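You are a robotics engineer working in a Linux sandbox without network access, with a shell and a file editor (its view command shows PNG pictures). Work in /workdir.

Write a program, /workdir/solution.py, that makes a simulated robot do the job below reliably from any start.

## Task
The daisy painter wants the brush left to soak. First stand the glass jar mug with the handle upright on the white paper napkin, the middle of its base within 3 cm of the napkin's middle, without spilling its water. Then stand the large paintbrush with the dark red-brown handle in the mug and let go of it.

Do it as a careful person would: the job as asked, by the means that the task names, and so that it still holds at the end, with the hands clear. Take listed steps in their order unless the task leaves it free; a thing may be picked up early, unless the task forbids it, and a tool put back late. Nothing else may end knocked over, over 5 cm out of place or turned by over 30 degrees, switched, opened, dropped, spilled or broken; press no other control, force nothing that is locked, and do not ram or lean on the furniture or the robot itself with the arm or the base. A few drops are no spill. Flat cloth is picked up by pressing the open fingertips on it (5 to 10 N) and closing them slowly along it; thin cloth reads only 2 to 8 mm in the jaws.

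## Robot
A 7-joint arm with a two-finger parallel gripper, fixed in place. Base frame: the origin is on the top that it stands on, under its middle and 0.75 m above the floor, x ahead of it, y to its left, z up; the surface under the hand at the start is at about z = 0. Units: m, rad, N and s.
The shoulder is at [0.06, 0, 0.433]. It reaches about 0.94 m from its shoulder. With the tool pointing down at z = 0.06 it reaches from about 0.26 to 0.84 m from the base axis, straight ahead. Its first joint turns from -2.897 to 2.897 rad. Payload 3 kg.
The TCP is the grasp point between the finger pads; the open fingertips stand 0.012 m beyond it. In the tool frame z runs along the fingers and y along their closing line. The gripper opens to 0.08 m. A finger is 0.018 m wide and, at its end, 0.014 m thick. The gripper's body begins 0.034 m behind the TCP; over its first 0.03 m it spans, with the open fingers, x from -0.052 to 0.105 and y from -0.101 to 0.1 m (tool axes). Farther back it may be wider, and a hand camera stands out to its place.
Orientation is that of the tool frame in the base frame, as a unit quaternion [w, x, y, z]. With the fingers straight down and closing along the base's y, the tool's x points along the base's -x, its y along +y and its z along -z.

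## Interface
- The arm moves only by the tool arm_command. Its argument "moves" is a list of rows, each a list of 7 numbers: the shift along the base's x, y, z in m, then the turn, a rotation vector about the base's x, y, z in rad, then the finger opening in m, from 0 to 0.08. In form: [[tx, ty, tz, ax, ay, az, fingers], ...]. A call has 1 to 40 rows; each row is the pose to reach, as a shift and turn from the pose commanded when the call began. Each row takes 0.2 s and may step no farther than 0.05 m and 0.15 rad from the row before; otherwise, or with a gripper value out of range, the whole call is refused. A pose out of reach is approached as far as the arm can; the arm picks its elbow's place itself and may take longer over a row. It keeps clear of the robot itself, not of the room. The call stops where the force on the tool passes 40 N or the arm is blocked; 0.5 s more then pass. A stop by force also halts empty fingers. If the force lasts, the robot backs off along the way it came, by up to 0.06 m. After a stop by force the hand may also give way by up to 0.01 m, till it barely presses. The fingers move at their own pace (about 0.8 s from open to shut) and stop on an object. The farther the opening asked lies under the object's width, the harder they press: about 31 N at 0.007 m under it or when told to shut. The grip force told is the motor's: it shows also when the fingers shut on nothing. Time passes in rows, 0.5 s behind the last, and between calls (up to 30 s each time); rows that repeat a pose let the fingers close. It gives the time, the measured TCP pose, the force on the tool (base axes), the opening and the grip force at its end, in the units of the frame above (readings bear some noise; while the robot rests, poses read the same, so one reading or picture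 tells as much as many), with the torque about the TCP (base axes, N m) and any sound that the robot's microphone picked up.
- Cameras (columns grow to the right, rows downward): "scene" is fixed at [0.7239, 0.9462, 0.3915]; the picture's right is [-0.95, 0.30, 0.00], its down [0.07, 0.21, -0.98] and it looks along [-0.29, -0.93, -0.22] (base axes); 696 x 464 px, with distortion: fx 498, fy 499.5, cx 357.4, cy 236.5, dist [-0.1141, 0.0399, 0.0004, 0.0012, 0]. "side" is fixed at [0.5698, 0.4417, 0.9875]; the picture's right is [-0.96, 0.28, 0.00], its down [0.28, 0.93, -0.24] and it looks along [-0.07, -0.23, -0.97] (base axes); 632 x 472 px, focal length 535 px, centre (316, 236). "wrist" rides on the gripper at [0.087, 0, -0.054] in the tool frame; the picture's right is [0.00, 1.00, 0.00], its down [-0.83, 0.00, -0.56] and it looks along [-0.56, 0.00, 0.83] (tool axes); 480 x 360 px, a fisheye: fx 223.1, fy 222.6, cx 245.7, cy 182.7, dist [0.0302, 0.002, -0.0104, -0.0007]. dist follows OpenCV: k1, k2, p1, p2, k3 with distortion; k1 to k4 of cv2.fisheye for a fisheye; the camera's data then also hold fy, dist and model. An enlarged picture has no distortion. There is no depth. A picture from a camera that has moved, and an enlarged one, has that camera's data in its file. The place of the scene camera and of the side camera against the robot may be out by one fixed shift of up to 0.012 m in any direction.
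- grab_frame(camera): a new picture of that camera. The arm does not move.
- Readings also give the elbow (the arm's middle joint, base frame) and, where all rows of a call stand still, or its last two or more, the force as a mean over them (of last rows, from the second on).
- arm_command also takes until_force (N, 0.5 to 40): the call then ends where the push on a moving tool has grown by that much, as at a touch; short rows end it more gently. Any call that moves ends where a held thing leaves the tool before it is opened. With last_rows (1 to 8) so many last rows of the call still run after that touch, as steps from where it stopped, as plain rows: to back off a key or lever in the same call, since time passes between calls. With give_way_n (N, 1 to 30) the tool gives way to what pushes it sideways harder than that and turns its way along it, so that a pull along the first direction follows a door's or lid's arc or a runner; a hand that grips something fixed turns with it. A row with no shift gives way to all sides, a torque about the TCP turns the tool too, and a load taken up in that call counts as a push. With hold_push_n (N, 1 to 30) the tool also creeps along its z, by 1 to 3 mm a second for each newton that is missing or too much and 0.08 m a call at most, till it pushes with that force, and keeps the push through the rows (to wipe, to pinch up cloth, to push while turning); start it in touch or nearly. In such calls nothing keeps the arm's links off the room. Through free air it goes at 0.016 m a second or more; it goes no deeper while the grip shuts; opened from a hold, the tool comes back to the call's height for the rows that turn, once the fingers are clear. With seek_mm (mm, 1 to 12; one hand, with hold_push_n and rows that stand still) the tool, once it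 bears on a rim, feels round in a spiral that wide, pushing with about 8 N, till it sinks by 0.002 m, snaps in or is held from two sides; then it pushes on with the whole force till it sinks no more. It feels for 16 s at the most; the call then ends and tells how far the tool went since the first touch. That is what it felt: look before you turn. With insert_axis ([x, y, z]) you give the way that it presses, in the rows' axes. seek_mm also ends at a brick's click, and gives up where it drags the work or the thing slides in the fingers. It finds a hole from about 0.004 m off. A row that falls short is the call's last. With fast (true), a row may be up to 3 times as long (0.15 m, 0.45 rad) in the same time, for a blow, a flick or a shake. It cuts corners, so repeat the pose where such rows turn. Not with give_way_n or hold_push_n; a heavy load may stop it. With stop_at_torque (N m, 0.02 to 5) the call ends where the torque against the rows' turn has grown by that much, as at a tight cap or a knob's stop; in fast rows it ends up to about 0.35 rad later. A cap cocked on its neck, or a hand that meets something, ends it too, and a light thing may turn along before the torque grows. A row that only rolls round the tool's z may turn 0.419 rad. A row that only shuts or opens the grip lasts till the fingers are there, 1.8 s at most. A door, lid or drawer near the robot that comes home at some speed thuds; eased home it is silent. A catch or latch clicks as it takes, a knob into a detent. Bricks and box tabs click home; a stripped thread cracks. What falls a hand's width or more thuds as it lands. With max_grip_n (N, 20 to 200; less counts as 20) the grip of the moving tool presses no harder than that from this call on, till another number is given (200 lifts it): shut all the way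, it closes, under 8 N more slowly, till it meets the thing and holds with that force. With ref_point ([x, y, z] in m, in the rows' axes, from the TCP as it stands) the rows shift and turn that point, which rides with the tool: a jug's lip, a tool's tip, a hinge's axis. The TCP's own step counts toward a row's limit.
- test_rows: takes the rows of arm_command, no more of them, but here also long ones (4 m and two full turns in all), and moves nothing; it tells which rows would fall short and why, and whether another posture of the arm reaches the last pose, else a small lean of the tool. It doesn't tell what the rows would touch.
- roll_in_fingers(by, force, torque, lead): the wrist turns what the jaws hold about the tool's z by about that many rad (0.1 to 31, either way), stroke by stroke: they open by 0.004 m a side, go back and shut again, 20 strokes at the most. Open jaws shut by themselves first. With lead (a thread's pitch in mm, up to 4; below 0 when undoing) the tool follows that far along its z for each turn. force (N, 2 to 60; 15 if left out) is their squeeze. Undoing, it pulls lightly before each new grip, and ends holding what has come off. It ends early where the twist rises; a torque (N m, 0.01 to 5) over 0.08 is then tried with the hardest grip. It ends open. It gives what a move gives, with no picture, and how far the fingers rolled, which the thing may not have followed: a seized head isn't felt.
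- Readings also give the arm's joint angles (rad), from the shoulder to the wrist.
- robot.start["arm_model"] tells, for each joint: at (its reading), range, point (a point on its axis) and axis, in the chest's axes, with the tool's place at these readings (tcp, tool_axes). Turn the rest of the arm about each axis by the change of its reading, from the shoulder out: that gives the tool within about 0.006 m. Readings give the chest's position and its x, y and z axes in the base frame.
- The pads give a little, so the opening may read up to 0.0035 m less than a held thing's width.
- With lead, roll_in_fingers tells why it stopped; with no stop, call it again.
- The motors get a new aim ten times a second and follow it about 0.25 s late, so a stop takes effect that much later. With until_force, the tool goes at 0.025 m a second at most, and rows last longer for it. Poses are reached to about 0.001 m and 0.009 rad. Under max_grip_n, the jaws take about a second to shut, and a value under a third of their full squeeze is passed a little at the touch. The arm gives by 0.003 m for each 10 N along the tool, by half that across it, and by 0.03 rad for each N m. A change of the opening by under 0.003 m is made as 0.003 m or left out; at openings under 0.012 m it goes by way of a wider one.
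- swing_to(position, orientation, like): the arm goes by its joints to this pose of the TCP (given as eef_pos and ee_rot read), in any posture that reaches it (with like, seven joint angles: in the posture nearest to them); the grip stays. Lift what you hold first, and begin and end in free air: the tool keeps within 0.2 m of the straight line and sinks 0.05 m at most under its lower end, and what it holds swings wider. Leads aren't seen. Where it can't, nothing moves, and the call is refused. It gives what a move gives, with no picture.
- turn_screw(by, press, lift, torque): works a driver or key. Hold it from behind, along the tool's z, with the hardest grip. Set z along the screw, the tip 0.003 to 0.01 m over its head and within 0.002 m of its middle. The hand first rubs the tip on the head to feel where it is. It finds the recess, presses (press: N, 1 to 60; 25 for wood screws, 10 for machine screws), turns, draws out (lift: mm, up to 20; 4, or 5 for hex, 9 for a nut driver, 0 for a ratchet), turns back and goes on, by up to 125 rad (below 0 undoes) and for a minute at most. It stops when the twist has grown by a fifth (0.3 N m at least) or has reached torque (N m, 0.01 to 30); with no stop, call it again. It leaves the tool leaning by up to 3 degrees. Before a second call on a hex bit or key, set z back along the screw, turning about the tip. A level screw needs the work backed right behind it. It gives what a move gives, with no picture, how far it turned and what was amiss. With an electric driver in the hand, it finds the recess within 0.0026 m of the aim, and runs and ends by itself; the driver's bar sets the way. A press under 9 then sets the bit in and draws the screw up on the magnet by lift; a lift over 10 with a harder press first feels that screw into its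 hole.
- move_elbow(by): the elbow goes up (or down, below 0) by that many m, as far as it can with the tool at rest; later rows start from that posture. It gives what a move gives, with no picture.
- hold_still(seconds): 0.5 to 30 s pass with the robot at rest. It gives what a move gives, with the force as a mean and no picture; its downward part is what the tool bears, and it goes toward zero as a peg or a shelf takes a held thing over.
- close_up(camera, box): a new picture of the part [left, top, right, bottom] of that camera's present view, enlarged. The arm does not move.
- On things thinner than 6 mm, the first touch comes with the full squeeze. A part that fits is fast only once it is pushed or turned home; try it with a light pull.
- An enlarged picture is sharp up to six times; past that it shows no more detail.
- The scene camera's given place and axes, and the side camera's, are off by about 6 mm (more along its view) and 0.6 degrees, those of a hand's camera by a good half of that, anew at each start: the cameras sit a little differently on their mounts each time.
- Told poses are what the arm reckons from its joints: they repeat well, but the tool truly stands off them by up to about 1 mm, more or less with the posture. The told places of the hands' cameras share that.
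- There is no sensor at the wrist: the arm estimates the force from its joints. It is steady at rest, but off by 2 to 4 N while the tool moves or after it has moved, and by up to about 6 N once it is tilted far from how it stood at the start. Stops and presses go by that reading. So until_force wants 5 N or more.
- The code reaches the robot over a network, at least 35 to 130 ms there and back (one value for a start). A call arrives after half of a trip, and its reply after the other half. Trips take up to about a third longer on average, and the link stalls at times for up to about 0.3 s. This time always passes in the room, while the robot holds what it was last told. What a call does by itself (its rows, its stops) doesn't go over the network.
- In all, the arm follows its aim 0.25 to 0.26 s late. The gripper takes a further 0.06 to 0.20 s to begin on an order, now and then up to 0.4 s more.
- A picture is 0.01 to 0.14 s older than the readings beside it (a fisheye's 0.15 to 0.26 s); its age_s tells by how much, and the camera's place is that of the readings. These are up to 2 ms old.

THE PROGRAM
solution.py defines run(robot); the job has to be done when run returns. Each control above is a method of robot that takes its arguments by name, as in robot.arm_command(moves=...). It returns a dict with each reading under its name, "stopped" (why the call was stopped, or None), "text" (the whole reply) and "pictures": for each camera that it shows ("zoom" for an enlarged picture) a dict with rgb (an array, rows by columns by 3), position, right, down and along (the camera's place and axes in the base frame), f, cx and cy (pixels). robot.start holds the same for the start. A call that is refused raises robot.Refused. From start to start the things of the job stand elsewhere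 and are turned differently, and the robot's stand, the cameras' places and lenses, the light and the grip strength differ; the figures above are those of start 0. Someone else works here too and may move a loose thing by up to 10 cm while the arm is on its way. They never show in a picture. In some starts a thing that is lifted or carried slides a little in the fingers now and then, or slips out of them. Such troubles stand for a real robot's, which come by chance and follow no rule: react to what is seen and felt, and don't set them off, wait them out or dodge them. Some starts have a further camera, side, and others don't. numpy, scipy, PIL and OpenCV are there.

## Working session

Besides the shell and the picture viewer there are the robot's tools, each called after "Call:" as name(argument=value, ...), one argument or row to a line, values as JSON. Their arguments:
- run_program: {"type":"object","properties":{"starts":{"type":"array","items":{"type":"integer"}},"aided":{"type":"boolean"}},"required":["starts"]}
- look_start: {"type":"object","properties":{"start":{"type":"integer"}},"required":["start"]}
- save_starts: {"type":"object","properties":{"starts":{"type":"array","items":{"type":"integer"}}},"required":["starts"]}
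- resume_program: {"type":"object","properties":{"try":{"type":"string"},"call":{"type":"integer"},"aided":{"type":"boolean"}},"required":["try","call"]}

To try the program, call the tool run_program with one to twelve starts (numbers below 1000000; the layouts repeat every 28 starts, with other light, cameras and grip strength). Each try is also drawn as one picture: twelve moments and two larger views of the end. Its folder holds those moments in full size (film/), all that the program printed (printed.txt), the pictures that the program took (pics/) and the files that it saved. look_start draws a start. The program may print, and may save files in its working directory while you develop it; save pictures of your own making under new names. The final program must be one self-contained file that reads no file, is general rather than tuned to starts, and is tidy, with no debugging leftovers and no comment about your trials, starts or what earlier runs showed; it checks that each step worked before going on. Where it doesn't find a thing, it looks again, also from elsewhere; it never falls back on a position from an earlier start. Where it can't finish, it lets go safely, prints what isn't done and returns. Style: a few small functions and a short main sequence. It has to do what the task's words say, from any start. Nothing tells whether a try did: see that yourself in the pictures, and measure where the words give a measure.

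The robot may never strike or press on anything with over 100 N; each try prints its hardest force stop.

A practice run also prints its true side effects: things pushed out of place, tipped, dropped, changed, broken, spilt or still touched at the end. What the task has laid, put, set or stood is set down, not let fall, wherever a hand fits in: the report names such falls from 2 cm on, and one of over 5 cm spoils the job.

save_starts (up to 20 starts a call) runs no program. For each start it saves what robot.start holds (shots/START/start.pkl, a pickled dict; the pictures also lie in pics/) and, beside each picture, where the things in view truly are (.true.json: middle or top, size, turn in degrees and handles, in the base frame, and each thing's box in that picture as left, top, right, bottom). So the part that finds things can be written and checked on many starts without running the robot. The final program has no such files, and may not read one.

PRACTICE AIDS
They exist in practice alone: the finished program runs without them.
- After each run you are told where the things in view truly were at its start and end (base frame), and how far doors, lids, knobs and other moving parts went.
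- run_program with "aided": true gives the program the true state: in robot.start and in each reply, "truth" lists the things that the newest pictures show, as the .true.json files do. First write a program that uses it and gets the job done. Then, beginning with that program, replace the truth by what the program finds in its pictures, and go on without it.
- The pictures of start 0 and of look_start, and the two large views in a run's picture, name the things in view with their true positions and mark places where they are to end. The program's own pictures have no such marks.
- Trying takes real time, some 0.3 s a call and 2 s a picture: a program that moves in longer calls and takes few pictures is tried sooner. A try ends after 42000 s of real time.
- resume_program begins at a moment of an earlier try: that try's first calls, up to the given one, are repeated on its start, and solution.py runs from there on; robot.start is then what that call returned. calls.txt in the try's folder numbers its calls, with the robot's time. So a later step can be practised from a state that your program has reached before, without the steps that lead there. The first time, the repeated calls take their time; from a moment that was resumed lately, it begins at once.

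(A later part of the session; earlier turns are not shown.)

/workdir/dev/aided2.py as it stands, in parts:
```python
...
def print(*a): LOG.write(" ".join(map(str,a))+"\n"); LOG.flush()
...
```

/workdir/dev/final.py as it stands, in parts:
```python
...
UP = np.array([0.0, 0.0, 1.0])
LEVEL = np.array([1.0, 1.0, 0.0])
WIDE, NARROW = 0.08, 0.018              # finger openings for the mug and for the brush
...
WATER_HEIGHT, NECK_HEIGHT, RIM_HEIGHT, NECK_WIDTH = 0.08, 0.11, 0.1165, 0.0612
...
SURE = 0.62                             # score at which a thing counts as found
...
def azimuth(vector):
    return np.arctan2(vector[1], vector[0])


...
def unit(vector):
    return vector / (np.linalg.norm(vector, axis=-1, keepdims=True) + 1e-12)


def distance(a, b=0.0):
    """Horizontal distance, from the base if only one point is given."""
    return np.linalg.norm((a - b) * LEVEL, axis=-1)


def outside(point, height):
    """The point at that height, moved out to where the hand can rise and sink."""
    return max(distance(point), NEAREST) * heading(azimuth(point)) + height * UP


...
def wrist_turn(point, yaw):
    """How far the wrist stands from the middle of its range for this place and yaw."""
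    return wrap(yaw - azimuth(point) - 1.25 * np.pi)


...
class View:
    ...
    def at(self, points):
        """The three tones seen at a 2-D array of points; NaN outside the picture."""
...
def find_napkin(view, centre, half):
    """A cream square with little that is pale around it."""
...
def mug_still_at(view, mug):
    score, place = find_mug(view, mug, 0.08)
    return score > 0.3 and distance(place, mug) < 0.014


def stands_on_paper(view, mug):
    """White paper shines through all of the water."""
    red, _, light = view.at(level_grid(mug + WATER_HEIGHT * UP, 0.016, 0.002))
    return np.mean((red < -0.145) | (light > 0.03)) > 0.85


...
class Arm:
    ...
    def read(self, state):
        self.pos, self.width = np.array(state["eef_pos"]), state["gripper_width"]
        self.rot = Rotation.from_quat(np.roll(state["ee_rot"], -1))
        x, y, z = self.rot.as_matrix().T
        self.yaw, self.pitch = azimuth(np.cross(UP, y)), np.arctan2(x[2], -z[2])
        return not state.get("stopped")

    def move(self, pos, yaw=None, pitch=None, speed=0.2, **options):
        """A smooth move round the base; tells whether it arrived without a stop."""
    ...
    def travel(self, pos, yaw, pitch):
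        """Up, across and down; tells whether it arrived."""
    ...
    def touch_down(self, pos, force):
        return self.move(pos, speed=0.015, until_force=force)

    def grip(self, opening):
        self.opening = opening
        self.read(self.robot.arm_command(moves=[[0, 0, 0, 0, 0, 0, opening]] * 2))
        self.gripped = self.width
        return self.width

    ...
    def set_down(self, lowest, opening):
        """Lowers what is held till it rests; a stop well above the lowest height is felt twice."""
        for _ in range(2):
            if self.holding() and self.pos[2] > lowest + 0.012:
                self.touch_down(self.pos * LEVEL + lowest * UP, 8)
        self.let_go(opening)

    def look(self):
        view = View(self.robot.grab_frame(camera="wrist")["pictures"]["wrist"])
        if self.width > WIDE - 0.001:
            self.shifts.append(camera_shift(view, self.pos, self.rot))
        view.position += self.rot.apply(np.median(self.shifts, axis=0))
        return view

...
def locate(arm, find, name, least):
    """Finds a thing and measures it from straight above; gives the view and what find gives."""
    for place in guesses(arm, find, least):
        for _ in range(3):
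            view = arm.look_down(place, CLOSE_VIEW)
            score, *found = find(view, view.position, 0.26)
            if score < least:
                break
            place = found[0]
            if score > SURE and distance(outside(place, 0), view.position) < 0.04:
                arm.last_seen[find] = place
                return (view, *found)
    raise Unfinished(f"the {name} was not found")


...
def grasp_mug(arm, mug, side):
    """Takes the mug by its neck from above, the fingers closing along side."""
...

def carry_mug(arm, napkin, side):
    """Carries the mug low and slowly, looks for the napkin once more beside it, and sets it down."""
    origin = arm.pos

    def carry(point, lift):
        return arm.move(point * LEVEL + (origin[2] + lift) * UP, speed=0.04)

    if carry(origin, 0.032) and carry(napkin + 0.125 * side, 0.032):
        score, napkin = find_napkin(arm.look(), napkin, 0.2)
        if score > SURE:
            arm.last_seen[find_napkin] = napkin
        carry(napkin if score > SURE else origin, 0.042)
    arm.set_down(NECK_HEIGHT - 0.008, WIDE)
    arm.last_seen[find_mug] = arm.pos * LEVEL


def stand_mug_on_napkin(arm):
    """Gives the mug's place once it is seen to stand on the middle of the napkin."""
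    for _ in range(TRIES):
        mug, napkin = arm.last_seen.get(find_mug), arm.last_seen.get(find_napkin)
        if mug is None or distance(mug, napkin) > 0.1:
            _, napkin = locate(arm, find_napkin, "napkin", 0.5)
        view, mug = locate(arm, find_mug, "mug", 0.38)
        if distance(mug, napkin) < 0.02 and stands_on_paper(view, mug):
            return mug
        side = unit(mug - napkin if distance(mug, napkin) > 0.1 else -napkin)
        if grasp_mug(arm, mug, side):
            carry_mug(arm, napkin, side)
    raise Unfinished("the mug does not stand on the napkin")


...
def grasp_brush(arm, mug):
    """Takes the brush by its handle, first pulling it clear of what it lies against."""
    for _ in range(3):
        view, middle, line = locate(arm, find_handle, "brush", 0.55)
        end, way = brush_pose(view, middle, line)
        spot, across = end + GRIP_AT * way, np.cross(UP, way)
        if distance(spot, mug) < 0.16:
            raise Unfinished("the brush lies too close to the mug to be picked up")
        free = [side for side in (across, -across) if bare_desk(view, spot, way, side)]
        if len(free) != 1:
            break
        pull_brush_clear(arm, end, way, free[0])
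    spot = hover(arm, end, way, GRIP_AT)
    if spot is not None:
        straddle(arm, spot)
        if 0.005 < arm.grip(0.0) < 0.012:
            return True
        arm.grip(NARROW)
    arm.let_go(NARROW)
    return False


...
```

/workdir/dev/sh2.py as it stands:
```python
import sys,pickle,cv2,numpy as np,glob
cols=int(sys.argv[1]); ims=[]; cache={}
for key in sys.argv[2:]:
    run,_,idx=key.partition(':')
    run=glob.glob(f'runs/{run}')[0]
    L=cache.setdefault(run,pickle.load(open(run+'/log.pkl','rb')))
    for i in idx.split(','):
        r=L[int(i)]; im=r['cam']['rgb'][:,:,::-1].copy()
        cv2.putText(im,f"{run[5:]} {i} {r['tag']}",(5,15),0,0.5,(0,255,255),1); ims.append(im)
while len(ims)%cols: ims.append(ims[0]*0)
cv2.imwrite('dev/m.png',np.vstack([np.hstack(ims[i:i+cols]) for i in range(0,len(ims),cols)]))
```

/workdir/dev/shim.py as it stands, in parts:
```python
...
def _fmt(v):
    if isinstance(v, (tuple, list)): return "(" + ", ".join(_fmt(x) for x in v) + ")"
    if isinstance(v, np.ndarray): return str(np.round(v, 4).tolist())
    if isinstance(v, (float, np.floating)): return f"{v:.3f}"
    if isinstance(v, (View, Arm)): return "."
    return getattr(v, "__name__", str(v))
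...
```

```bash
cd /workdir && cut -c1-230 runs/012_start16/trace.txt | sed -n 8,62p; for s in 16 41 46 48 50 64; do echo $s $(grep -h "brush_swing\|stopped in\|heard" runs/012_start$s/trace.txt | sed 's/.*stopped in row/STOP/; s/  brush_swing -> //' | cut -c1-40 | tr '\n' '|'); done
```

```text
  find_napkin -> (0.869, [0.6128, 0.0371, 0.0])
  14.6 mv n7 [0.6078, 0.0985, 0.4384] F [-2.4, -0.3, -0.9] w 0.08 ff 0.1  
  16.4 mv n6 [0.4807, 0.0591, 0.437] F [-3.8, 0.3, 0.6] w 0.08 ff 0.0  
look 2 guesses r mug[0.249, 0.281, 0.059]-135.0 apkin[0.613, 0.041, 0.003] brush[0.347, 0.084, 0.005]43.0
  find_mug -> (0.091, [0.5045, 0.1133, 0.0])
  19.1 mv n10 [0.3631, 0.3203, 0.4382] F [-1.8, -0.8, 2.1] w 0.08 ff 0.0  
look 3 guesses r mug[0.249, 0.281, 0.059]-135.0 apkin[0.613, 0.041, 0.003] brush[0.347, 0.084, 0.005]43.0
  find_mug -> (0.749, [0.2561, 0.293, 0.0])
  21.3 mv n7 [0.2116, 0.3318, 0.4381] F [-1.1, 0.1, -0.5] w 0.08 ff 0.0  
  23.3 mv n7 [0.2113, 0.3317, 0.2573] F [-2.5, -0.4, 1.6] w 0.08 ff 0.1  
look 4 locate r mug[0.249, 0.281, 0.059]-135.0 apkin[0.613, 0.041, 0.003] brush[0.347, 0.084, 0.005]43.0
  find_mug -> (0.922, [0.2609, 0.29, 0.0])
  27.8 mv n19 [0.2611, 0.2906, 0.2609] F [-3.9, -1.1, 0.7] w 0.08 ff 0.0  
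  29.4 mv n5 [0.2612, 0.2896, 0.1548] F [-4.2, 0.6, 0.0] w 0.08 ff 0.0  
look 5 grasp_mug r mug[0.249, 0.281, 0.059]-135.0 apkin[0.613, 0.041, 0.003] brush[0.347, 0.084, 0.005]43.0
  find_mug -> (0.613, [0.2549, 0.288, 0.0])
  mug_still_at -> True
  33.5 mv n17 [0.2608, 0.2901, 0.1098] F [-3.7, -0.3, -0.3] w 0.08 ff 0.0  
  35.2 mv n2 [0.2607, 0.2906, 0.1103] F [-3.9, 1.4, -0.5] w 0.0607 ff 30.9  
  grasp_mug -> True
  37.1 mv n6 [0.2606, 0.2902, 0.1418] F [-3.3, -0.1, -1.7] w 0.034 ff 0.1 stopped in row 6: the held thing left the tool; the commanded pose is now the measured one 
  38.5 mv n4 [0.2601, 0.2905, 0.1812] F [-1.3, 0.8, -0.5] w 0.0 ff 24.2  
  39.9 mv n4 [0.2601, 0.2903, 0.2602] F [-2.5, -0.4, -1.6] w 0.08 ff 0.0  
  43.3 mv n14 [0.6095, 0.0959, 0.2605] F [-2.1, -1.0, -0.6] w 0.08 ff 0.0  
look 6 locate r mug[0.249, 0.28, 0.059]-137.0 apkin[0.613, 0.041, 0.003] brush[0.347, 0.084, 0.005]43.0
  find_napkin -> (0.874, [0.6147, 0.0377, 0.0])
  47.4 mv n17 [0.2163, 0.3305, 0.2605] F [-0.4, -1.7, 1.3] w 0.08 ff 0.0  
look 7 locate r mug[0.249, 0.28, 0.059]-137.0 apkin[0.613, 0.041, 0.003] brush[0.347, 0.084, 0.005]43.0
  find_mug -> (0.891, [0.2608, 0.2899, 0.0])
  52.0 mv n19 [0.2613, 0.2905, 0.2603] F [-3.3, 0.2, -0.3] w 0.08 ff 0.1  
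  53.6 mv n5 [0.2601, 0.289, 0.155] F [-2.2, -0.6, -1.6] w 0.08 ff 0.1  
look 8 grasp_mug r mug[0.249, 0.28, 0.059]-137.0 apkin[0.613, 0.041, 0.003] brush[0.347, 0.084, 0.005]43.0
  find_mug -> (0.575, [0.2568, 0.2899, 0.0])
  mug_still_at -> True
  57.9 mv n18 [0.2611, 0.2906, 0.1096] F [-2.2, 1.1, 0.0] w 0.08 ff 0.0  
  59.3 mv n2 [0.2611, 0.2904, 0.1103] F [-2.7, -1.9, -2.1] w 0.0605 ff 31.4  
  grasp_mug -> True
  61.1 mv n6 [0.2609, 0.2902, 0.1415] F [-1.3, 2.1, -6.9] w 0.0605 ff 30.9  
  69.7 mv n40 [0.4954, 0.1351, 0.1421] F [-1.3, 0.1, -6.4] w 0.0605 ff 30.7  
  71.9 mv n8 [0.5124, 0.1104, 0.1425] F [-3.7, 1.7, -6.9] w 0.0605 ff 31.1  
look 9 carry_mug r mug[0.501, 0.099, 0.091]-137.0 apkin[0.613, 0.041, 0.003] brush[0.347, 0.084, 0.005]43.0
  find_napkin -> (0.849, [0.6117, 0.0377, 0.0])
  76.5 mv n19 [0.6116, 0.0375, 0.1526] F [-4.3, -1.5, -8.5] w 0.0605 ff 31.5  
  80.0 mv n19 [0.6116, 0.0377, 0.1144] F [-1.5, 1.1, -3.2] w 0.0605 ff 31.3 stopped in row 15: the force on the tool changed by as much as was asked; the commanded pose now lies on the row's line, as far along as the tool got 
  81.4 mv n7 [0.6121, 0.0381, 0.1141] F [-2.7, 2.9, -2.7] w 0.0605 ff 31.0 stopped in row 4: the force on the tool changed by as much as was asked; the commanded pose now lies on the row's line, as far along as the tool got 
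  82.6 mv n2 [0.6118, 0.0372, 0.1132] F [-2.4, 0.0, 1.2] w 0.08 ff 0.0  
  84.0 mv n4 [0.6117, 0.0375, 0.1535] F [-1.9, 0.2, -2.8] w 0.08 ff 0.0  
  85.6 mv n5 [0.6115, 0.0377, 0.26] F [-2.0, 0.2, -1.0] w 0.08 ff 0.1  
  88.4 mv n11 [0.6085, 0.096, 0.2602] F [-1.4, -1.3, -2.0] w 0.08 ff 0.1  
look 10 locate r mug[0.599, 0.028, 0.062]-137.0 apkin[0.612, 0.041, 0.003] brush[0.347, 0.084, 0.005]43.0
  find_mug -> (0.930, [0.611, 0.0382, 0.0])
  stands_on_paper -> True
  stand_mug_on_napkin -> [0.611, 0.0382, 0.0]
  90.5 mv n7 [0.6079, 0.0962, 0.4379] F [-3.6, 1.2, -1.4] w 0.08 ff 0.1  
  92.3 mv n6 [0.4806, 0.0595, 0.4371] F [-1.5, -0.6, -0.5] w 0.08 ff 0.0  
16 STOP 6: the held thing left the tool; th|STOP 15: the force on the tool changed b|STOP 4: the force on the tool changed by|-0.047|-0.023|
41 STOP 15: the force on the tool changed b|STOP 4: the force on the tool changed by|0.210|0.232|
46 STOP 12: the held thing left the tool; t|STOP 15: the force on the tool changed b|STOP 4: the force on the tool changed by|-0.136|-0.106|
48 STOP 15: the force on the tool changed b|STOP 4: the force on the tool changed by|-0.107|0.000|
50 STOP 15: the force on the tool changed b|STOP 4: the force on the tool changed by|-0.045|0.040|
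64 STOP 16: the force on the tool changed b|STOP 4: the force on the tool changed by|-0.022|0.021|
```

```bash
cd /workdir && python3 dev/sh2.py 3 012_start16:4,5,7,8,9,10; cat runs/012_start16/printed.txt; grep -n "left the tool" -B3 -A3 runs/012_start46/trace.txt | cut -c1-200
```

```text
26-  32.3 mv n2 [0.2875, 0.2316, 0.1104] F [-0.3, -0.1, -0.9] w 0.0607 ff 29.6  
27-  grasp_mug -> True
28-  34.2 mv n7 [0.2878, 0.2313, 0.1425] F [1.1, 0.8, -7.5] w 0.0607 ff 29.5  
29:  37.4 mv n38 [0.3418, 0.215, 0.142] F [1.8, -0.2, -0.9] w 0.0 ff 23.7 stopped in row 12: the held thing left the tool; the commanded pose is now the measured one 
30-  38.7 mv n4 [0.3417, 0.2151, 0.1818] F [0.6, -0.3, -2.5] w 0.0 ff 22.9  
31-  40.1 mv n4 [0.3415, 0.215, 0.26] F [0.9, 1.1, -1.8] w 0.0799 ff 0.0  
32-  43.0 mv n11 [0.6069, 0.0945, 0.2598] F [1.8, 0.5, -1.1] w 0.0799 ff 0.1  
```

View /workdir/dev/m.png

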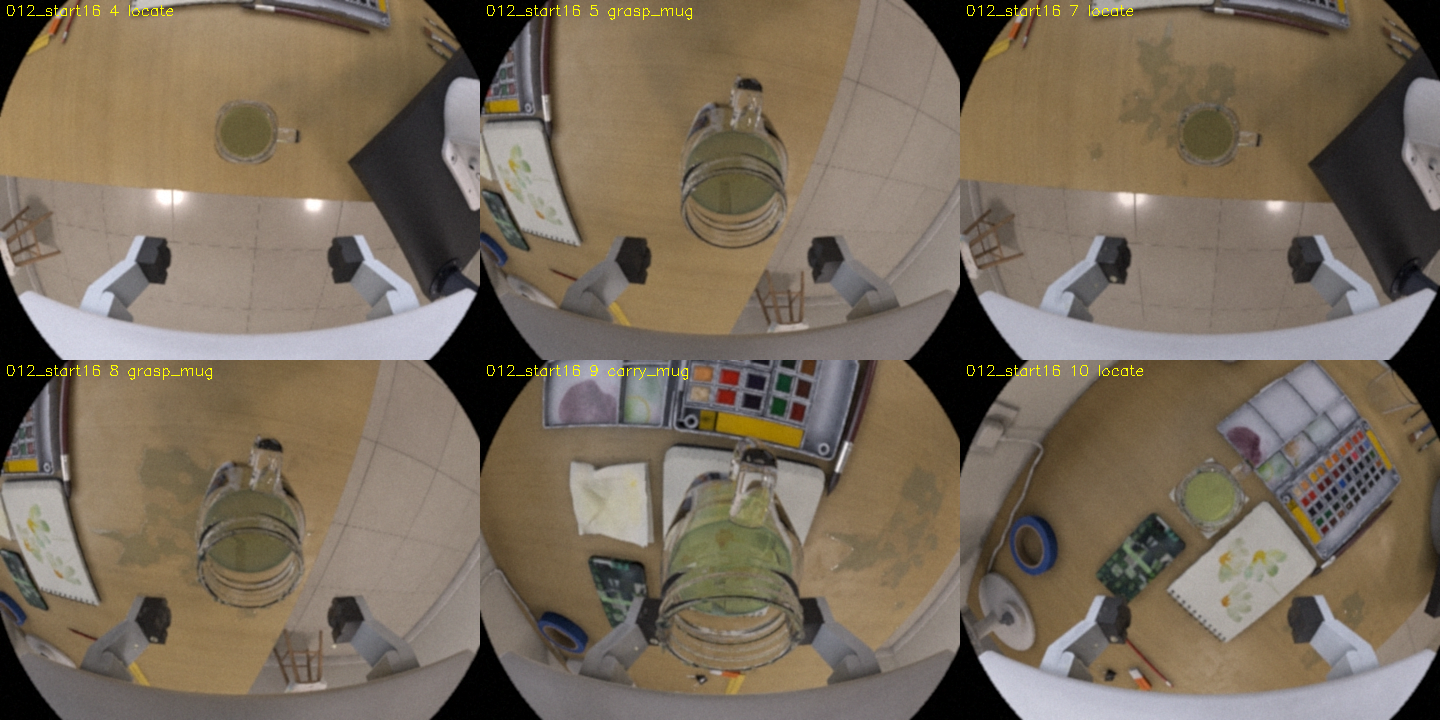

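```bash
cd /workdir && cat > dev/drop.py <<'E'

def run(robot):
    arm = Arm(robot)
    _, napkin = locate(arm, find_napkin, "napkin", 0.5)
    for h in (0.010, 0.016, 0.022, 0.028, 0.034):
        view, mug = locate(arm, find_mug, "mug", 0.38)
        if not grasp_mug(arm, mug, unit(mug - napkin)): continue
        for k in range(4):
            arm.move(arm.pos * LEVEL + (0.11 + h) * UP, speed=0.04)
            arm.grip(0.075)
            if k < 3:
                arm.grip(WIDE); arm.move(arm.pos * LEVEL + 0.11 * UP, speed=0.05); arm.grip(0.0)
        arm.grip(WIDE)
    locate(arm, find_mug, "mug", 0.38)
E
cat dev/final.py dev/drop.py dev/shim.py > solution.py; python3 -c "import solution"
```

```text
(no output)
```

Call:
run_program(
  starts=[16,41,64],
  aided=true,
)

```text
start 16: the program crashed; ended at 298 s after 189 calls; force stops 2, the hardest at 45 N; side effects: spilled 12 ml or g; something was spilt; glass jar mug was let fall 3 cm into its place; picture: runs/013_start16/film.png
truly, at the start (base frame, m): glass jar mug middle [0.249, 0.281, 0.059], turned -135.0 degrees; paper napkin middle [0.613, 0.041, 0.003], its own corners [[0.61, 0.104, 0.0], [0.609, 0.104, 0.001], [0.609, 0.099, 0.015], [0.615, 0.099, 0.012]], 24% lying open; large round paintbrush middle [0.347, 0.084, 0.005], turned 43.0 degrees; red ochre paint pan middle [0.419, 0.074, 0.007], turned -45.0 degrees; burnt sienna paint pan middle [0.405, 0.06, 0.007], turned -46.0 degrees; raw sienna paint pan middle [0.39, 0.045, 0.007], turned -46.0 degrees; emerald paint pan middle [0.431, 0.062, 0.007], turned -45.0 degrees; pan tray middle [0.41, 0.054, 0.007], turned -45.0 degrees
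truly, at the end (base frame, m): glass jar mug middle [0.232, 0.23, 0.059], turned -17.0 degrees; paper napkin middle [0.613, 0.041, 0.003], its own corners [[0.61, 0.104, 0.0], [0.609, 0.104, 0.001], [0.609, 0.099, 0.015], [0.615, 0.099, 0.012]], 24% lying open; large round paintbrush middle [0.347, 0.084, 0.005], turned 43.0 degrees; red ochre paint pan middle [0.419, 0.074, 0.007], turned -45.0 degrees; burnt sienna paint pan middle [0.405, 0.06, 0.007], turned -46.0 degrees; raw sienna paint pan middle [0.39, 0.045, 0.007], turned -46.0 degrees; raw umber paint pan middle [0.374, 0.029, 0.007], turned -45.0 degrees; pan tray middle [0.41, 0.054, 0.007], turned -45.0 degrees; burnt umber paint pan middle [0.36, 0.015, 0.007], turned -44.0 degrees; emerald paint pan middle [0.431, 0.062, 0.007], turned -45.0 degrees; viridian paint pan middle [0.416, 0.048, 0.007], turned -45.0 degrees; deep green paint pan middle [0.402, 0.034, 0.007], turned -45.0 degrees; sepia paint pan middle [0.346, 0.0, 0.007], turned -44.0 degrees; pan tray middle [0.366, 0.009, 0.007], turned -45.0 degrees; sap green paint pan middle [0.386, 0.018, 0.007], turned -45.0 degrees; long sponge strip middle [0.453, 0.07, 0.007]
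Traceback (most recent call last):
  File "solution.py", line 608, in run
    try: _run(Proxy())
         ~~~~^^^^^^^^^
  File "solution.py", line 574, in run
    locate(arm, find_mug, "mug", 0.38)
    ~~~~~~^^^^^^^^^^^^^^^^^^^^^^^^^^^^
  File "solution.py", line 396, in locate
    raise Unfinished(f"the {name} was not found")
<run_path>.Unfinished: the mug was not found

start 41: the program ran to its end; ended at 249 s after 145 calls; force stops 1, the hardest at 40 N; side effects: spilled 4 ml or g; something was spilt; picture: runs/013_start41/film.png
truly, at the start (base frame, m): glass jar mug middle [0.289, 0.313, 0.059], turned -135.0 degrees; paper napkin middle [0.613, 0.112, 0.003], its own corners [[0.61, 0.175, 0.0], [0.609, 0.175, 0.001], [0.609, 0.17, 0.015], [0.615, 0.17, 0.012]], 24% lying open; large round paintbrush middle [0.347, 0.155, 0.005], turned 43.0 degrees; daisy painting middle [0.548, 0.237, 0.011], its own corners [[0.565, 0.362, 0.011], [0.425, 0.212, 0.011], [0.531, 0.112, 0.011], [0.672, 0.263, 0.011]], 100% lying open; long sponge strip middle [0.453, 0.141, 0.007]; red ochre paint pan middle [0.419, 0.145, 0.007], turned -45.0 degrees; sketchbook middle [0.546, 0.235, 0.007], turned -133.0 degrees; emerald paint pan middle [0.431, 0.133, 0.007], turned -45.0 degrees; deep violet paint pan middle [0.446, 0.118, 0.007], turned -134.0 degrees; short sponge piece middle [0.483, 0.111, 0.007]; burnt sienna paint pan middle [0.405, 0.13, 0.007], turned -46.0 degrees; scarlet paint pan middle [0.461, 0.104, 0.007], turned -135.0 degrees; viridian paint pan middle [0.416, 0.119, 0.007], turned -45.0 degrees; violet paint pan middle [0.435, 0.107, 0.007], turned -135.0 degrees; pan tray middle [0.41, 0.124, 0.007], turned -45.0 degrees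; bright red paint pan middle [0.449, 0.092, 0.007], turned -135.0 degrees
truly, at the end (base frame, m): glass jar mug middle [0.295, 0.296, 0.059], turned -126.0 degrees; paper napkin middle [0.613, 0.112, 0.003], its own corners [[0.61, 0.175, 0.0], [0.609, 0.175, 0.001], [0.609, 0.17, 0.015], [0.615, 0.17, 0.012]], 24% lying open; large round paintbrush middle [0.347, 0.155, 0.005], turned 43.0 degrees; red ochre paint pan middle [0.419, 0.145, 0.007], turned -45.0 degrees; burnt sienna paint pan middle [0.405, 0.13, 0.007], turned -46.0 degrees; raw sienna paint pan middle [0.39, 0.116, 0.007], turned -46.0 degrees; pan tray middle [0.41, 0.124, 0.007], turned -45.0 degrees; emerald paint pan middle [0.431, 0.133, 0.007], turned -45.0 degrees; raw umber paint pan middle [0.374, 0.1, 0.007], turned -45.0 degrees; viridian paint pan middle [0.416, 0.119, 0.007], turned -45.0 degrees; burnt umber paint pan middle [0.36, 0.086, 0.007], turned -44.0 degrees; long sponge strip middle [0.453, 0.141, 0.007]; deep green paint pan middle [0.402, 0.104, 0.007], turned -45.0 degrees; sap green paint pan middle [0.386, 0.088, 0.007], turned -45.0 degrees; sepia paint pan middle [0.346, 0.071, 0.007], turned -44.0 degrees; pan tray middle [0.366, 0.08, 0.007], turned -45.0 degrees

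start 64: the program ran to its end; ended at 242 s after 142 calls; force stops 0; side effects: something was spilt; glass jar mug was let fall 3 cm into its place; picture: runs/013_start64/film.png
truly, at the start (base frame, m): glass jar mug middle [0.351, 0.376, 0.059], turned 45.0 degrees; paper napkin middle [0.023, 0.596, 0.003], its own corners [[0.027, 0.532, 0.0], [0.027, 0.532, 0.001], [0.028, 0.537, 0.015], [0.022, 0.538, 0.012]], 24% lying open; large round paintbrush middle [0.29, 0.553, 0.005], turned -137.0 degrees; daisy painting middle [0.088, 0.47, 0.011], its own corners [[0.071, 0.345, 0.011], [0.212, 0.495, 0.011], [0.105, 0.595, 0.011], [-0.035, 0.445, 0.011]], 100% lying open; sketchbook middle [0.09, 0.472, 0.007], turned 47.0 degrees; phone middle [-0.084, 0.488, 0.005], turned 47.0 degrees; short sponge piece middle [0.153, 0.597, 0.007]; long sponge strip middle [0.184, 0.566, 0.007]; scarlet paint pan middle [0.176, 0.603, 0.007], turned 45.0 degrees; white paint pan middle [0.162, 0.618, 0.007], turned 45.0 degrees; deep violet paint pan middle [0.19, 0.589, 0.007], turned 46.0 degrees; emerald paint pan middle [0.206, 0.574, 0.007], turned 135.0 degrees; red ochre paint pan middle [0.217, 0.563, 0.007], turned 135.0 degrees; pan tray middle [0.182, 0.609, 0.007], turned 45.0 degrees; bright red paint pan middle [0.188, 0.615, 0.007], turned 45.0 degrees; flesh tint paint pan middle [0.173, 0.629, 0.007], turned 46.0 degrees
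truly, at the end (base frame, m): glass jar mug middle [0.343, 0.366, 0.059], turned 43.0 degrees; paper napkin middle [0.023, 0.596, 0.003], its own corners [[0.027, 0.532, 0.0], [0.027, 0.532, 0.001], [0.028, 0.537, 0.015], [0.022, 0.538, 0.012]], 24% lying open; large round paintbrush middle [0.29, 0.553, 0.005], turned -137.0 degrees; red ochre paint pan middle [0.217, 0.563, 0.007], turned 135.0 degrees; burnt sienna paint pan middle [0.232, 0.577, 0.007], turned 134.0 degrees; emerald paint pan middle [0.206, 0.574, 0.007], turned 135.0 degrees; raw sienna paint pan middle [0.246, 0.591, 0.007], turned 134.0 degrees; pan tray middle [0.226, 0.583, 0.007], turned 135.0 degrees; long sponge strip middle [0.184, 0.566, 0.007]; viridian paint pan middle [0.22, 0.588, 0.007], turned 135.0 degrees; daisy painting middle [0.088, 0.47, 0.011], its own corners [[0.071, 0.345, 0.011], [0.212, 0.495, 0.011], [0.105, 0.595, 0.011], [-0.035, 0.445, 0.011]], 100% lying open; raw umber paint pan middle [0.262, 0.607, 0.007], turned 135.0 degrees; deep green paint pan middle [0.235, 0.603, 0.007], turned 135.0 degrees; sketchbook middle [0.09, 0.472, 0.007], turned 47.0 degrees; deep violet paint pan middle [0.19, 0.589, 0.007], turned 46.0 degrees; violet paint pan middle [0.202, 0.601, 0.007], turned 45.0 degrees
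truly, parts that move: window handle turns from 0 (shut) to 90 (open) degrees: 0 at the start, 0 to 0 on the way, 0 at the end
```

```bash
cd /workdir && python3 - <<'E'
import pickle,cv2,numpy as np
rows=[]
for s in (16,41,64):
    L=pickle.load(open(f'runs/013_start{s}/log.pkl','rb'))
    idx=[i-1 for i,r in enumerate(L) if r['tag']=='grasp_mug']
    idx.append(next(i for i in range(idx[-1]+2,len(L)) if L[i]['tag']=='locate'))
    print(s,idx,len(L))
    ims=[cv2.resize(L[i]['cam']['rgb'][20:250,130:370,::-1],None,fx=1,fy=1) for i in idx]
    while len(ims)<6: ims.append(ims[0]*0)
    rows.append(np.hstack(ims[:6]))
cv2.imwrite('dev/m.png',np.vstack(rows))
E
for s in 16 41 64; do grep -n "left the tool\|limit" runs/013_start$s/trace.txt | cut -c1-150; echo; done; grep "find_mug\|^look" runs/013_start16/trace.txt | cut -c1-70 | tail -42
```

```text
16 [4, 6, 8, 10, 13, 15] 35
41 [4, 6, 8, 10, 12, 14] 15
64 [3, 5, 7, 9, 11, 13] 14
67:  91.8 mv n2 [0.2608, 0.2901, 0.1102] F [-5.4, -2.6, 0.0] w 0.0605 ff 30.9 stopped in row 2: the force on the tool passed its limit at 40 N (the re
152:  216.1 mv n7 [0.2213, 0.2422, 0.1434] F [-0.4, -0.3, -1.9] w 0.0301 ff 0.1 stopped in row 7: the held thing left the tool; the commanded pose is 
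156:  221.7 mv n2 [0.2212, 0.2417, 0.1103] F [-1.9, -0.5, -0.9] w 0.061 ff 31.4 stopped in row 1: the force on the tool passed its limit at 45 N (the 
157:  223.7 mv n7 [0.2211, 0.2422, 0.1434] F [-2.6, -0.7, 1.3] w 0.0007 ff 0.0 stopped in row 7: the held thing left the tool; the commanded pose is n

98:  139.7 mv n5 [0.3029, 0.3204, 0.1324] F [-0.7, -0.7, 1.0] w 0.0 ff 21.9 stopped in row 5: the held thing left the tool; the commanded pose is now 
147:  214.2 mv n2 [0.304, 0.3176, 0.1099] F [-2.3, -0.9, 0.3] w 0.0633 ff 0.1 stopped in row 1: the force on the tool passed its limit at 40 N (the re
164:  240.3 mv n7 [0.3037, 0.3177, 0.144] F [0.0, -0.7, 0.6] w 0.0381 ff 0.2 stopped in row 7: the held thing left the tool; the commanded pose is now


look 14 grasp_mug r mug[0.238, 0.24, 0.059]-20.0 apkin[0.613, 0.041, 0
  find_mug -> (0.565, [0.219, 0.2404, 0.0])
look 15 locate r mug[0.232, 0.23, 0.059]-17.0 apkin[0.613, 0.041, 0.00
  find_mug -> (0.500, [0.2156, 0.232, 0.0])
look 16 locate r mug[0.232, 0.23, 0.059]-17.0 apkin[0.613, 0.041, 0.00
  find_mug -> (0.416, [0.2144, 0.2309, 0.0])
look 17 locate r mug[0.232, 0.23, 0.059]-17.0 apkin[0.613, 0.041, 0.00
  find_mug -> (0.507, [0.2144, 0.2309, 0.0])
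look 18 guesses r mug[0.232, 0.23, 0.059]-17.0 apkin[0.613, 0.041, 0.0
  find_mug -> (0.315, [0.2215, 0.2411, 0.0])
look 19 guesses r mug[0.232, 0.23, 0.059]-17.0 apkin[0.613, 0.041, 0.0
  find_mug -> (0.548, [0.2142, 0.2349, 0.0])
look 20 guesses r mug[0.232, 0.23, 0.059]-17.0 apkin[0.613, 0.041, 0.0
  find_mug -> (0.121, [0.2786, 0.1471, 0.0])
look 21 locate r mug[0.232, 0.23, 0.059]-17.0 apkin[0.613, 0.041, 0.00
  find_mug -> (0.469, [0.2139, 0.2314, 0.0])
look 22 locate r mug[0.232, 0.23, 0.059]-17.0 apkin[0.613, 0.041, 0.00
  find_mug -> (0.480, [0.2155, 0.2314, 0.0])
look 23 locate r mug[0.232, 0.23, 0.059]-17.0 apkin[0.613, 0.041, 0.00
  find_mug -> (0.469, [0.2154, 0.2318, 0.0])
look 24 guesses r mug[0.232, 0.23, 0.059]-17.0 apkin[0.613, 0.041, 0.0
  find_mug -> (0.404, [0.2168, 0.2289, 0.0])
look 25 guesses r mug[0.232, 0.23, 0.059]-17.0 apkin[0.613, 0.041, 0.0
  find_mug -> (0.387, [0.225, 0.2329, 0.0])
look 26 guesses r mug[0.232, 0.23, 0.059]-17.0 apkin[0.613, 0.041, 0.0
  find_mug -> (0.559, [0.2138, 0.2355, 0.0])
look 27 guesses r mug[0.232, 0.23, 0.059]-17.0 apkin[0.613, 0.041, 0.0
  find_mug -> (0.120, [0.2622, 0.1225, 0.0])
look 28 locate r mug[0.232, 0.23, 0.059]-17.0 apkin[0.613, 0.041, 0.00
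  find_mug -> (0.451, [0.215, 0.2318, 0.0])
look 29 locate r mug[0.232, 0.23, 0.059]-17.0 apkin[0.613, 0.041, 0.00
  find_mug -> (0.511, [0.2147, 0.2315, 0.0])
look 30 locate r mug[0.232, 0.23, 0.059]-17.0 apkin[0.613, 0.041, 0.00
  find_mug -> (0.480, [0.2146, 0.2315, 0.0])
look 31 guesses r mug[0.232, 0.23, 0.059]-17.0 apkin[0.613, 0.041, 0.0
  find_mug -> (0.776, [0.2127, 0.2322, 0.0])
look 32 locate r mug[0.232, 0.23, 0.059]-17.0 apkin[0.613, 0.041, 0.00
  find_mug -> (0.456, [0.2149, 0.231, 0.0])
look 33 locate r mug[0.232, 0.23, 0.059]-17.0 apkin[0.613, 0.041, 0.00
  find_mug -> (0.523, [0.2146, 0.2307, 0.0])
look 34 locate r mug[0.232, 0.23, 0.059]-17.0 apkin[0.613, 0.041, 0.00
  find_mug -> (0.469, [0.2146, 0.2307, 0.0])
```

View /workdir/dev/m.png

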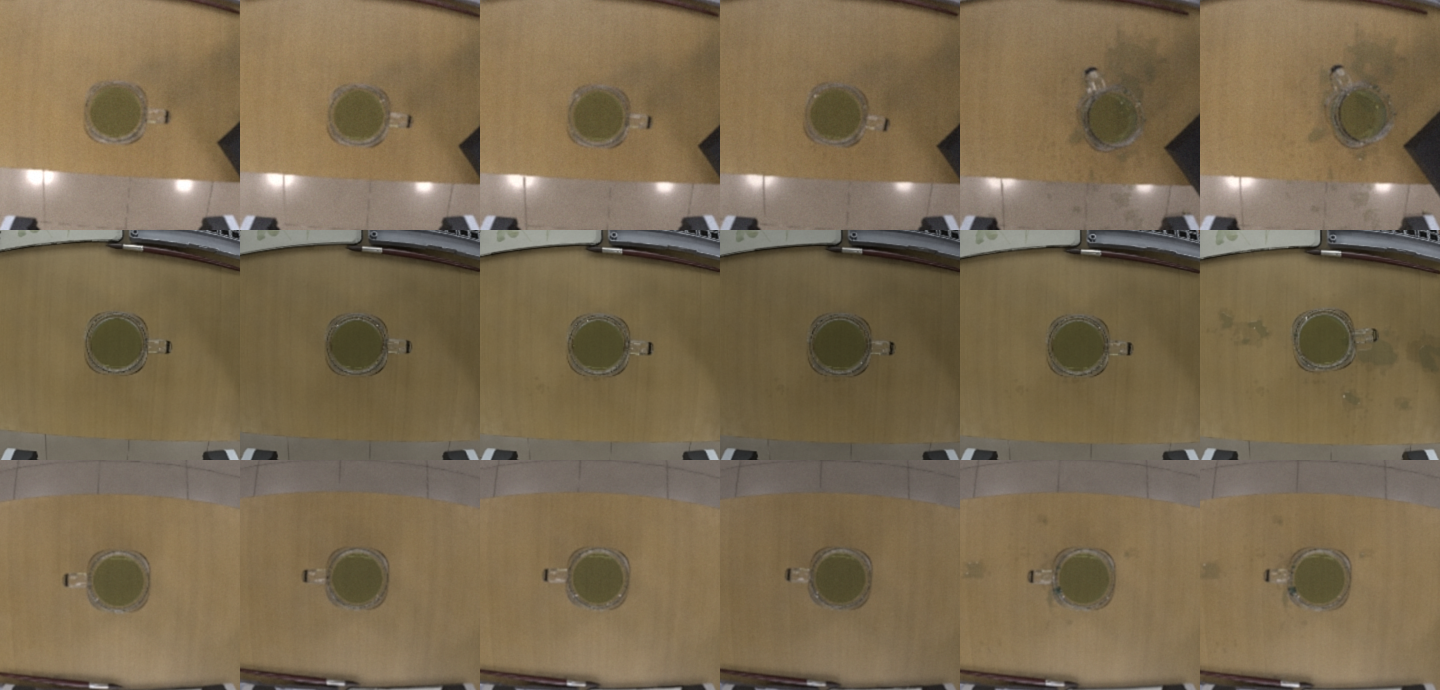

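```bash
cd /workdir && python3 - <<'E'
s=open('dev/final.py').read()
def rep(a,b):
    global s
    assert s.count(a)==1,(s.count(a),a)
    s=s.replace(a,b)
def cut(a,b,new=''):
    global s
    i,j=s.index(a),s.index(b); s=s[:i]+new+s[j:]
rep('''def stands_on_paper''','''def neck_pattern(view, pos, rot):
    """The fine lines of the held mug's rim and thread, in rows of half a millimetre down its neck."""
    angle, depth = np.meshgrid(np.linspace(-0.7, 0.7, 15), np.arange(-0.012, 0.03, 0.0005))
    near_wall = np.dstack([0.03 * np.cos(angle), 0.03 * np.sin(angle), depth])
    light = view.at(pos + np.hstack([near_wall, near_wall * [-1, 1, 1]]) @ rot.as_matrix().T)[2]
    return np.nan_to_num(light - cv2.blur(light, (1, 9))).clip(-0.15, 0.15)


def mug_slide(before, now):
    """How far the mug has slid down between the pads, from two neck patterns."""
    return 0.0005 * cv2.matchTemplate(now, before[:-30], cv2.TM_CCOEFF_NORMED).argmax()


def stands_on_paper''')
cut('def carry_mug','def stand_mug_on_napkin','''def carry_mug(arm, napkin, side):
    """Carries the mug slowly and just clear of the flat things, so that a slip does not spill it."""
    origin, neck = arm.pos, neck_pattern(arm.look(), arm.pos, arm.rot)

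    def carry(point, lift):
        for spot in np.linspace(arm.pos, point, int(distance(arm.pos, point) / 0.07) + 2)[1:]:
            height = origin[2] + lift + mug_slide(neck, neck_pattern(arm.look(), arm.pos, arm.rot))
            if not arm.move(spot * LEVEL + height * UP, speed=0.04):
                return False
        return True

    if carry(origin, 0.022) and carry(napkin + 0.125 * side, 0.022):
        score, napkin = find_napkin(arm.look(), napkin, 0.2)
        if score > SURE:
            arm.last_seen[find_napkin] = napkin
        carry(napkin if score > SURE else origin, 0.026)
    arm.set_down(NECK_HEIGHT - 0.008, WIDE)
    arm.last_seen[find_mug] = arm.pos * LEVEL


''')
rep('''            if score > SURE and distance(outside(place, 0), view.position) < 0.04:''','''            if distance(outside(place, 0), view.position) < 0.04:''')
rep('"napkin", 0.5)','"napkin", 0.55)'); rep('"mug", 0.38)','"mug", 0.42)'); rep('"brush", 0.55)','"brush", 0.6)')
open('dev/final.py','w').write(s)
t=open('dev/shim.py').read()
t=t.replace('mug_still_at ','mug_still_at mug_slide ')
t=t.replace('''if isinstance(v, np.ndarray): return''','''if isinstance(v, np.ndarray) and v.size < 9: return''')
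open('dev/shim.py','w').write(t)
E
cat > dev/slide.py <<'E'

def ref_look(arm): return arm.look()
def grasp_mug(arm, mug, side):
    yaw = min(azimuth(side) + np.array([-0.5, 0.5]) * np.pi, key=lambda yaw: abs(wrist_turn(mug, yaw)))
    if not (arm.travel(mug + (NECK_HEIGHT + 0.045) * UP, yaw, 0.0) and mug_still_at(arm.look(), mug)):
        return False
    arm.touch_down(mug + 0.11 * UP, 8); arm.grip(0.0); arm.grip(WIDE)
    for z in (0.103, 0.106, 0.110):
        arm.touch_down(mug + z * UP, 8); ref_look(arm)
    arm.touch_down(mug + 0.114 * UP, 8)
    return arm.grip(0.0) > 0.05
def stand_brush_in_mug(arm, mug): pass
E
cat dev/final.py dev/slide.py dev/shim.py > solution.py; python3 -c "import solution"
```

```text
(no output)
```

Call:
run_program(
  starts=[16,43,47,52],
  aided=true,
)

```text
start 16: the program ran to its end; ended at 208 s after 148 calls; force stops 0; side effects: none; picture: runs/014_start16/film.png
truly, at the start (base frame, m): glass jar mug middle [0.249, 0.281, 0.059], turned -135.0 degrees; paper napkin middle [0.613, 0.041, 0.003], its own corners [[0.61, 0.104, 0.0], [0.609, 0.104, 0.001], [0.609, 0.099, 0.015], [0.615, 0.099, 0.012]], 24% lying open; large round paintbrush middle [0.347, 0.084, 0.005], turned 43.0 degrees; red ochre paint pan middle [0.419, 0.074, 0.007], turned -45.0 degrees; burnt sienna paint pan middle [0.405, 0.06, 0.007], turned -46.0 degrees; raw sienna paint pan middle [0.39, 0.045, 0.007], turned -46.0 degrees; emerald paint pan middle [0.431, 0.062, 0.007], turned -45.0 degrees; pan tray middle [0.41, 0.054, 0.007], turned -45.0 degrees
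truly, at the end (base frame, m): glass jar mug middle [0.602, 0.027, 0.063], turned -130.0 degrees; paper napkin middle [0.611, 0.041, 0.003], its own corners [[0.609, 0.104, 0.0], [0.61, 0.103, 0.001], [0.607, 0.099, 0.016], [0.612, 0.098, 0.015]], 24% lying open; large round paintbrush middle [0.347, 0.084, 0.005], turned 43.0 degrees; daisy painting middle [0.548, 0.167, 0.011], its own corners [[0.565, 0.291, 0.011], [0.425, 0.141, 0.011], [0.531, 0.042, 0.011], [0.672, 0.192, 0.011]], 100% lying open; sketchbook middle [0.546, 0.165, 0.007], turned -133.0 degrees; phone middle [0.721, 0.148, 0.005], turned -133.0 degrees; short sponge piece middle [0.483, 0.04, 0.007]; white paint pan middle [0.475, 0.019, 0.007], turned -135.0 degrees; long sponge strip middle [0.453, 0.07, 0.007]; scarlet paint pan middle [0.461, 0.033, 0.007], turned -135.0 degrees; deep violet paint pan middle [0.446, 0.047, 0.007], turned -134.0 degrees; flesh tint paint pan middle [0.463, 0.007, 0.007], turned -134.0 degrees; pan tray middle [0.455, 0.027, 0.007], turned -135.0 degrees; bright red paint pan middle [0.449, 0.021, 0.007], turned -135.0 degrees; emerald paint pan middle [0.431, 0.062, 0.007], turned -45.0 degrees; violet paint pan middle [0.435, 0.036, 0.007], turned -135.0 degrees

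start 43: the program ran to its end; ended at 77 s after 53 calls; force stops 0; side effects: none; picture: runs/014_start43/film.png
truly, at the start (base frame, m): glass jar mug middle [0.548, 0.055, 0.059], turned 0.0 degrees; paper napkin middle [0.387, 0.405, 0.003], its own corners [[0.345, 0.357, 0.0], [0.346, 0.357, 0.001], [0.35, 0.36, 0.015], [0.345, 0.365, 0.012]], 24% lying open; large round paintbrush middle [0.546, 0.186, 0.005], turned 178.0 degrees; daisy painting middle [0.345, 0.27, 0.011], its own corners [[0.244, 0.194, 0.011], [0.45, 0.2, 0.011], [0.445, 0.346, 0.011], [0.24, 0.339, 0.011]], 100% lying open; sketchbook middle [0.347, 0.27, 0.007], turned 2.0 degrees; long sponge strip middle [0.48, 0.27, 0.007]; red ochre paint pan middle [0.501, 0.244, 0.007], turned 90.0 degrees; emerald paint pan middle [0.501, 0.26, 0.007], turned 90.0 degrees; short sponge piece middle [0.48, 0.313, 0.007]; deep violet paint pan middle [0.501, 0.282, 0.007], turned 1.0 degrees; scarlet paint pan middle [0.501, 0.302, 0.007], turned 0.0 degrees; burnt sienna paint pan middle [0.522, 0.244, 0.007], turned 89.0 degrees; viridian paint pan middle [0.522, 0.26, 0.007], turned 90.0 degrees; violet paint pan middle [0.517, 0.282, 0.007], turned 0.0 degrees; phone middle [0.235, 0.405, 0.005], turned 2.0 degrees; white paint pan middle [0.501, 0.323, 0.007], turned 0.0 degrees
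truly, at the end (base frame, m): glass jar mug middle [0.406, 0.405, 0.062], turned 0.0 degrees; paper napkin middle [0.388, 0.404, 0.003], its own corners [[0.345, 0.357, 0.002], [0.346, 0.359, 0.003], [0.351, 0.359, 0.017], [0.348, 0.364, 0.016]], 24% lying open; large round paintbrush middle [0.546, 0.186, 0.005], turned 178.0 degrees; phone middle [0.235, 0.405, 0.005], turned 2.0 degrees; desk fan plug middle [0.23, 0.708, 0.13], turned 0.0 degrees; daisy painting middle [0.345, 0.27, 0.011], its own corners [[0.244, 0.194, 0.011], [0.45, 0.2, 0.011], [0.445, 0.346, 0.011], [0.24, 0.339, 0.011]], 100% lying open; sketchbook middle [0.347, 0.27, 0.007], turned 2.0 degrees; short sponge piece middle [0.48, 0.313, 0.007]; white paint pan middle [0.501, 0.323, 0.007], turned 0.0 degrees; lid middle [0.58, 0.57, 0.063], turned -15.0 degrees; flesh tint paint pan middle [0.517, 0.323, 0.007], turned 1.0 degrees; scarlet paint pan middle [0.501, 0.302, 0.007], turned 0.0 degrees; pan tray middle [0.509, 0.302, 0.007], turned 0.0 degrees; long sponge strip middle [0.48, 0.27, 0.007]; bright red paint pan middle [0.517, 0.302, 0.007], turned 0.0 degrees; deep violet paint pan middle [0.501, 0.282, 0.007], turned 1.0 degrees
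truly, parts that move: window handle turns from 0 (shut) to 90 (open) degrees: 0 at the start, 0 to 0 on the way, 0 at the end; desk fan vanes turns from 0 (shut) to 180 (open) degrees: 0 at the start, 0 to 0 on the way, 0 at the end; desk fan speed dial turns from 0 (shut) to 120 (open) degrees: 0 at the start, 0 to 0 on the way, 0 at the end

start 47: the program ran to its end; ended at 75 s after 53 calls; force stops 0; side effects: none; picture: runs/014_start47/film.png
truly, at the start (base frame, m): glass jar mug middle [0.29, 0.26, 0.059], turned -135.0 degrees; paper napkin middle [0.684, 0.112, 0.003], its own corners [[0.68, 0.175, 0.0], [0.68, 0.175, 0.001], [0.679, 0.17, 0.015], [0.685, 0.17, 0.012]], 24% lying open; large round paintbrush middle [0.417, 0.155, 0.005], turned 43.0 degrees; red ochre paint pan middle [0.49, 0.145, 0.007], turned -45.0 degrees; burnt sienna paint pan middle [0.475, 0.13, 0.007], turned -46.0 degrees; raw sienna paint pan middle [0.461, 0.116, 0.007], turned -46.0 degrees; pan tray middle [0.481, 0.124, 0.007], turned -45.0 degrees; emerald paint pan middle [0.501, 0.133, 0.007], turned -45.0 degrees; raw umber paint pan middle [0.445, 0.1, 0.007], turned -45.0 degrees; viridian paint pan middle [0.487, 0.119, 0.007], turned -45.0 degrees
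truly, at the end (base frame, m): glass jar mug middle [0.669, 0.097, 0.062], turned -135.0 degrees; paper napkin middle [0.683, 0.112, 0.003], its own corners [[0.68, 0.174, 0.013], [0.68, 0.173, 0.013], [0.677, 0.17, 0.017], [0.683, 0.168, 0.016]], 24% lying open; large round paintbrush middle [0.417, 0.155, 0.005], turned 43.0 degrees; daisy painting middle [0.619, 0.237, 0.011], its own corners [[0.636, 0.362, 0.011], [0.495, 0.212, 0.011], [0.602, 0.112, 0.011], [0.742, 0.263, 0.011]], 100% lying open; sketchbook middle [0.617, 0.235, 0.007], turned -133.0 degrees; short sponge piece middle [0.554, 0.111, 0.007]; phone middle [0.792, 0.219, 0.005], turned -133.0 degrees; white paint pan middle [0.546, 0.089, 0.007], turned -135.0 degrees; long sponge strip middle [0.523, 0.141, 0.007]; scarlet paint pan middle [0.531, 0.104, 0.007], turned -135.0 degrees; deep violet paint pan middle [0.517, 0.118, 0.007], turned -134.0 degrees; flesh tint paint pan middle [0.534, 0.078, 0.007], turned -134.0 degrees; pan tray middle [0.525, 0.098, 0.007], turned -135.0 degrees; bright red paint pan middle [0.52, 0.092, 0.007], turned -135.0 degrees; emerald paint pan middle [0.501, 0.133, 0.007], turned -45.0 degrees; violet paint pan middle [0.505, 0.107, 0.007], turned -135.0 degrees

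start 52: the program ran to its end; ended at 83 s after 55 calls; force stops 0; side effects: none; picture: runs/014_start52/film.png
truly, at the start (base frame, m): glass jar mug middle [0.317, 0.402, 0.059], turned -135.0 degrees; paper napkin middle [0.613, 0.112, 0.003], its own corners [[0.61, 0.175, 0.0], [0.609, 0.175, 0.001], [0.609, 0.17, 0.015], [0.615, 0.17, 0.012]], 24% lying open; large round paintbrush middle [0.347, 0.154, 0.005], turned 43.0 degrees
truly, at the end (base frame, m): glass jar mug middle [0.598, 0.098, 0.062], turned -135.0 degrees; paper napkin middle [0.612, 0.112, 0.003], its own corners [[0.609, 0.174, 0.013], [0.61, 0.173, 0.013], [0.607, 0.17, 0.016], [0.613, 0.168, 0.015]], 24% lying open; large round paintbrush middle [0.347, 0.154, 0.005], turned 43.0 degrees; daisy painting middle [0.548, 0.237, 0.011], its own corners [[0.565, 0.362, 0.011], [0.425, 0.212, 0.011], [0.531, 0.112, 0.011], [0.672, 0.262, 0.011]], 100% lying open; sketchbook middle [0.546, 0.235, 0.007], turned -133.0 degrees; short sponge piece middle [0.483, 0.111, 0.007]; phone middle [0.721, 0.219, 0.005], turned -133.0 degrees; white paint pan middle [0.475, 0.089, 0.007], turned -135.0 degrees; long sponge strip middle [0.453, 0.141, 0.007]; scarlet paint pan middle [0.461, 0.104, 0.007], turned -135.0 degrees; deep violet paint pan middle [0.446, 0.118, 0.007], turned -134.0 degrees; flesh tint paint pan middle [0.463, 0.078, 0.007], turned -134.0 degrees; pan tray middle [0.455, 0.098, 0.007], turned -135.0 degrees; bright red paint pan middle [0.449, 0.092, 0.007], turned -135.0 degrees; emerald paint pan middle [0.431, 0.133, 0.007], turned -45.0 degrees; violet paint pan middle [0.435, 0.106, 0.007], turned -135.0 degrees
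```

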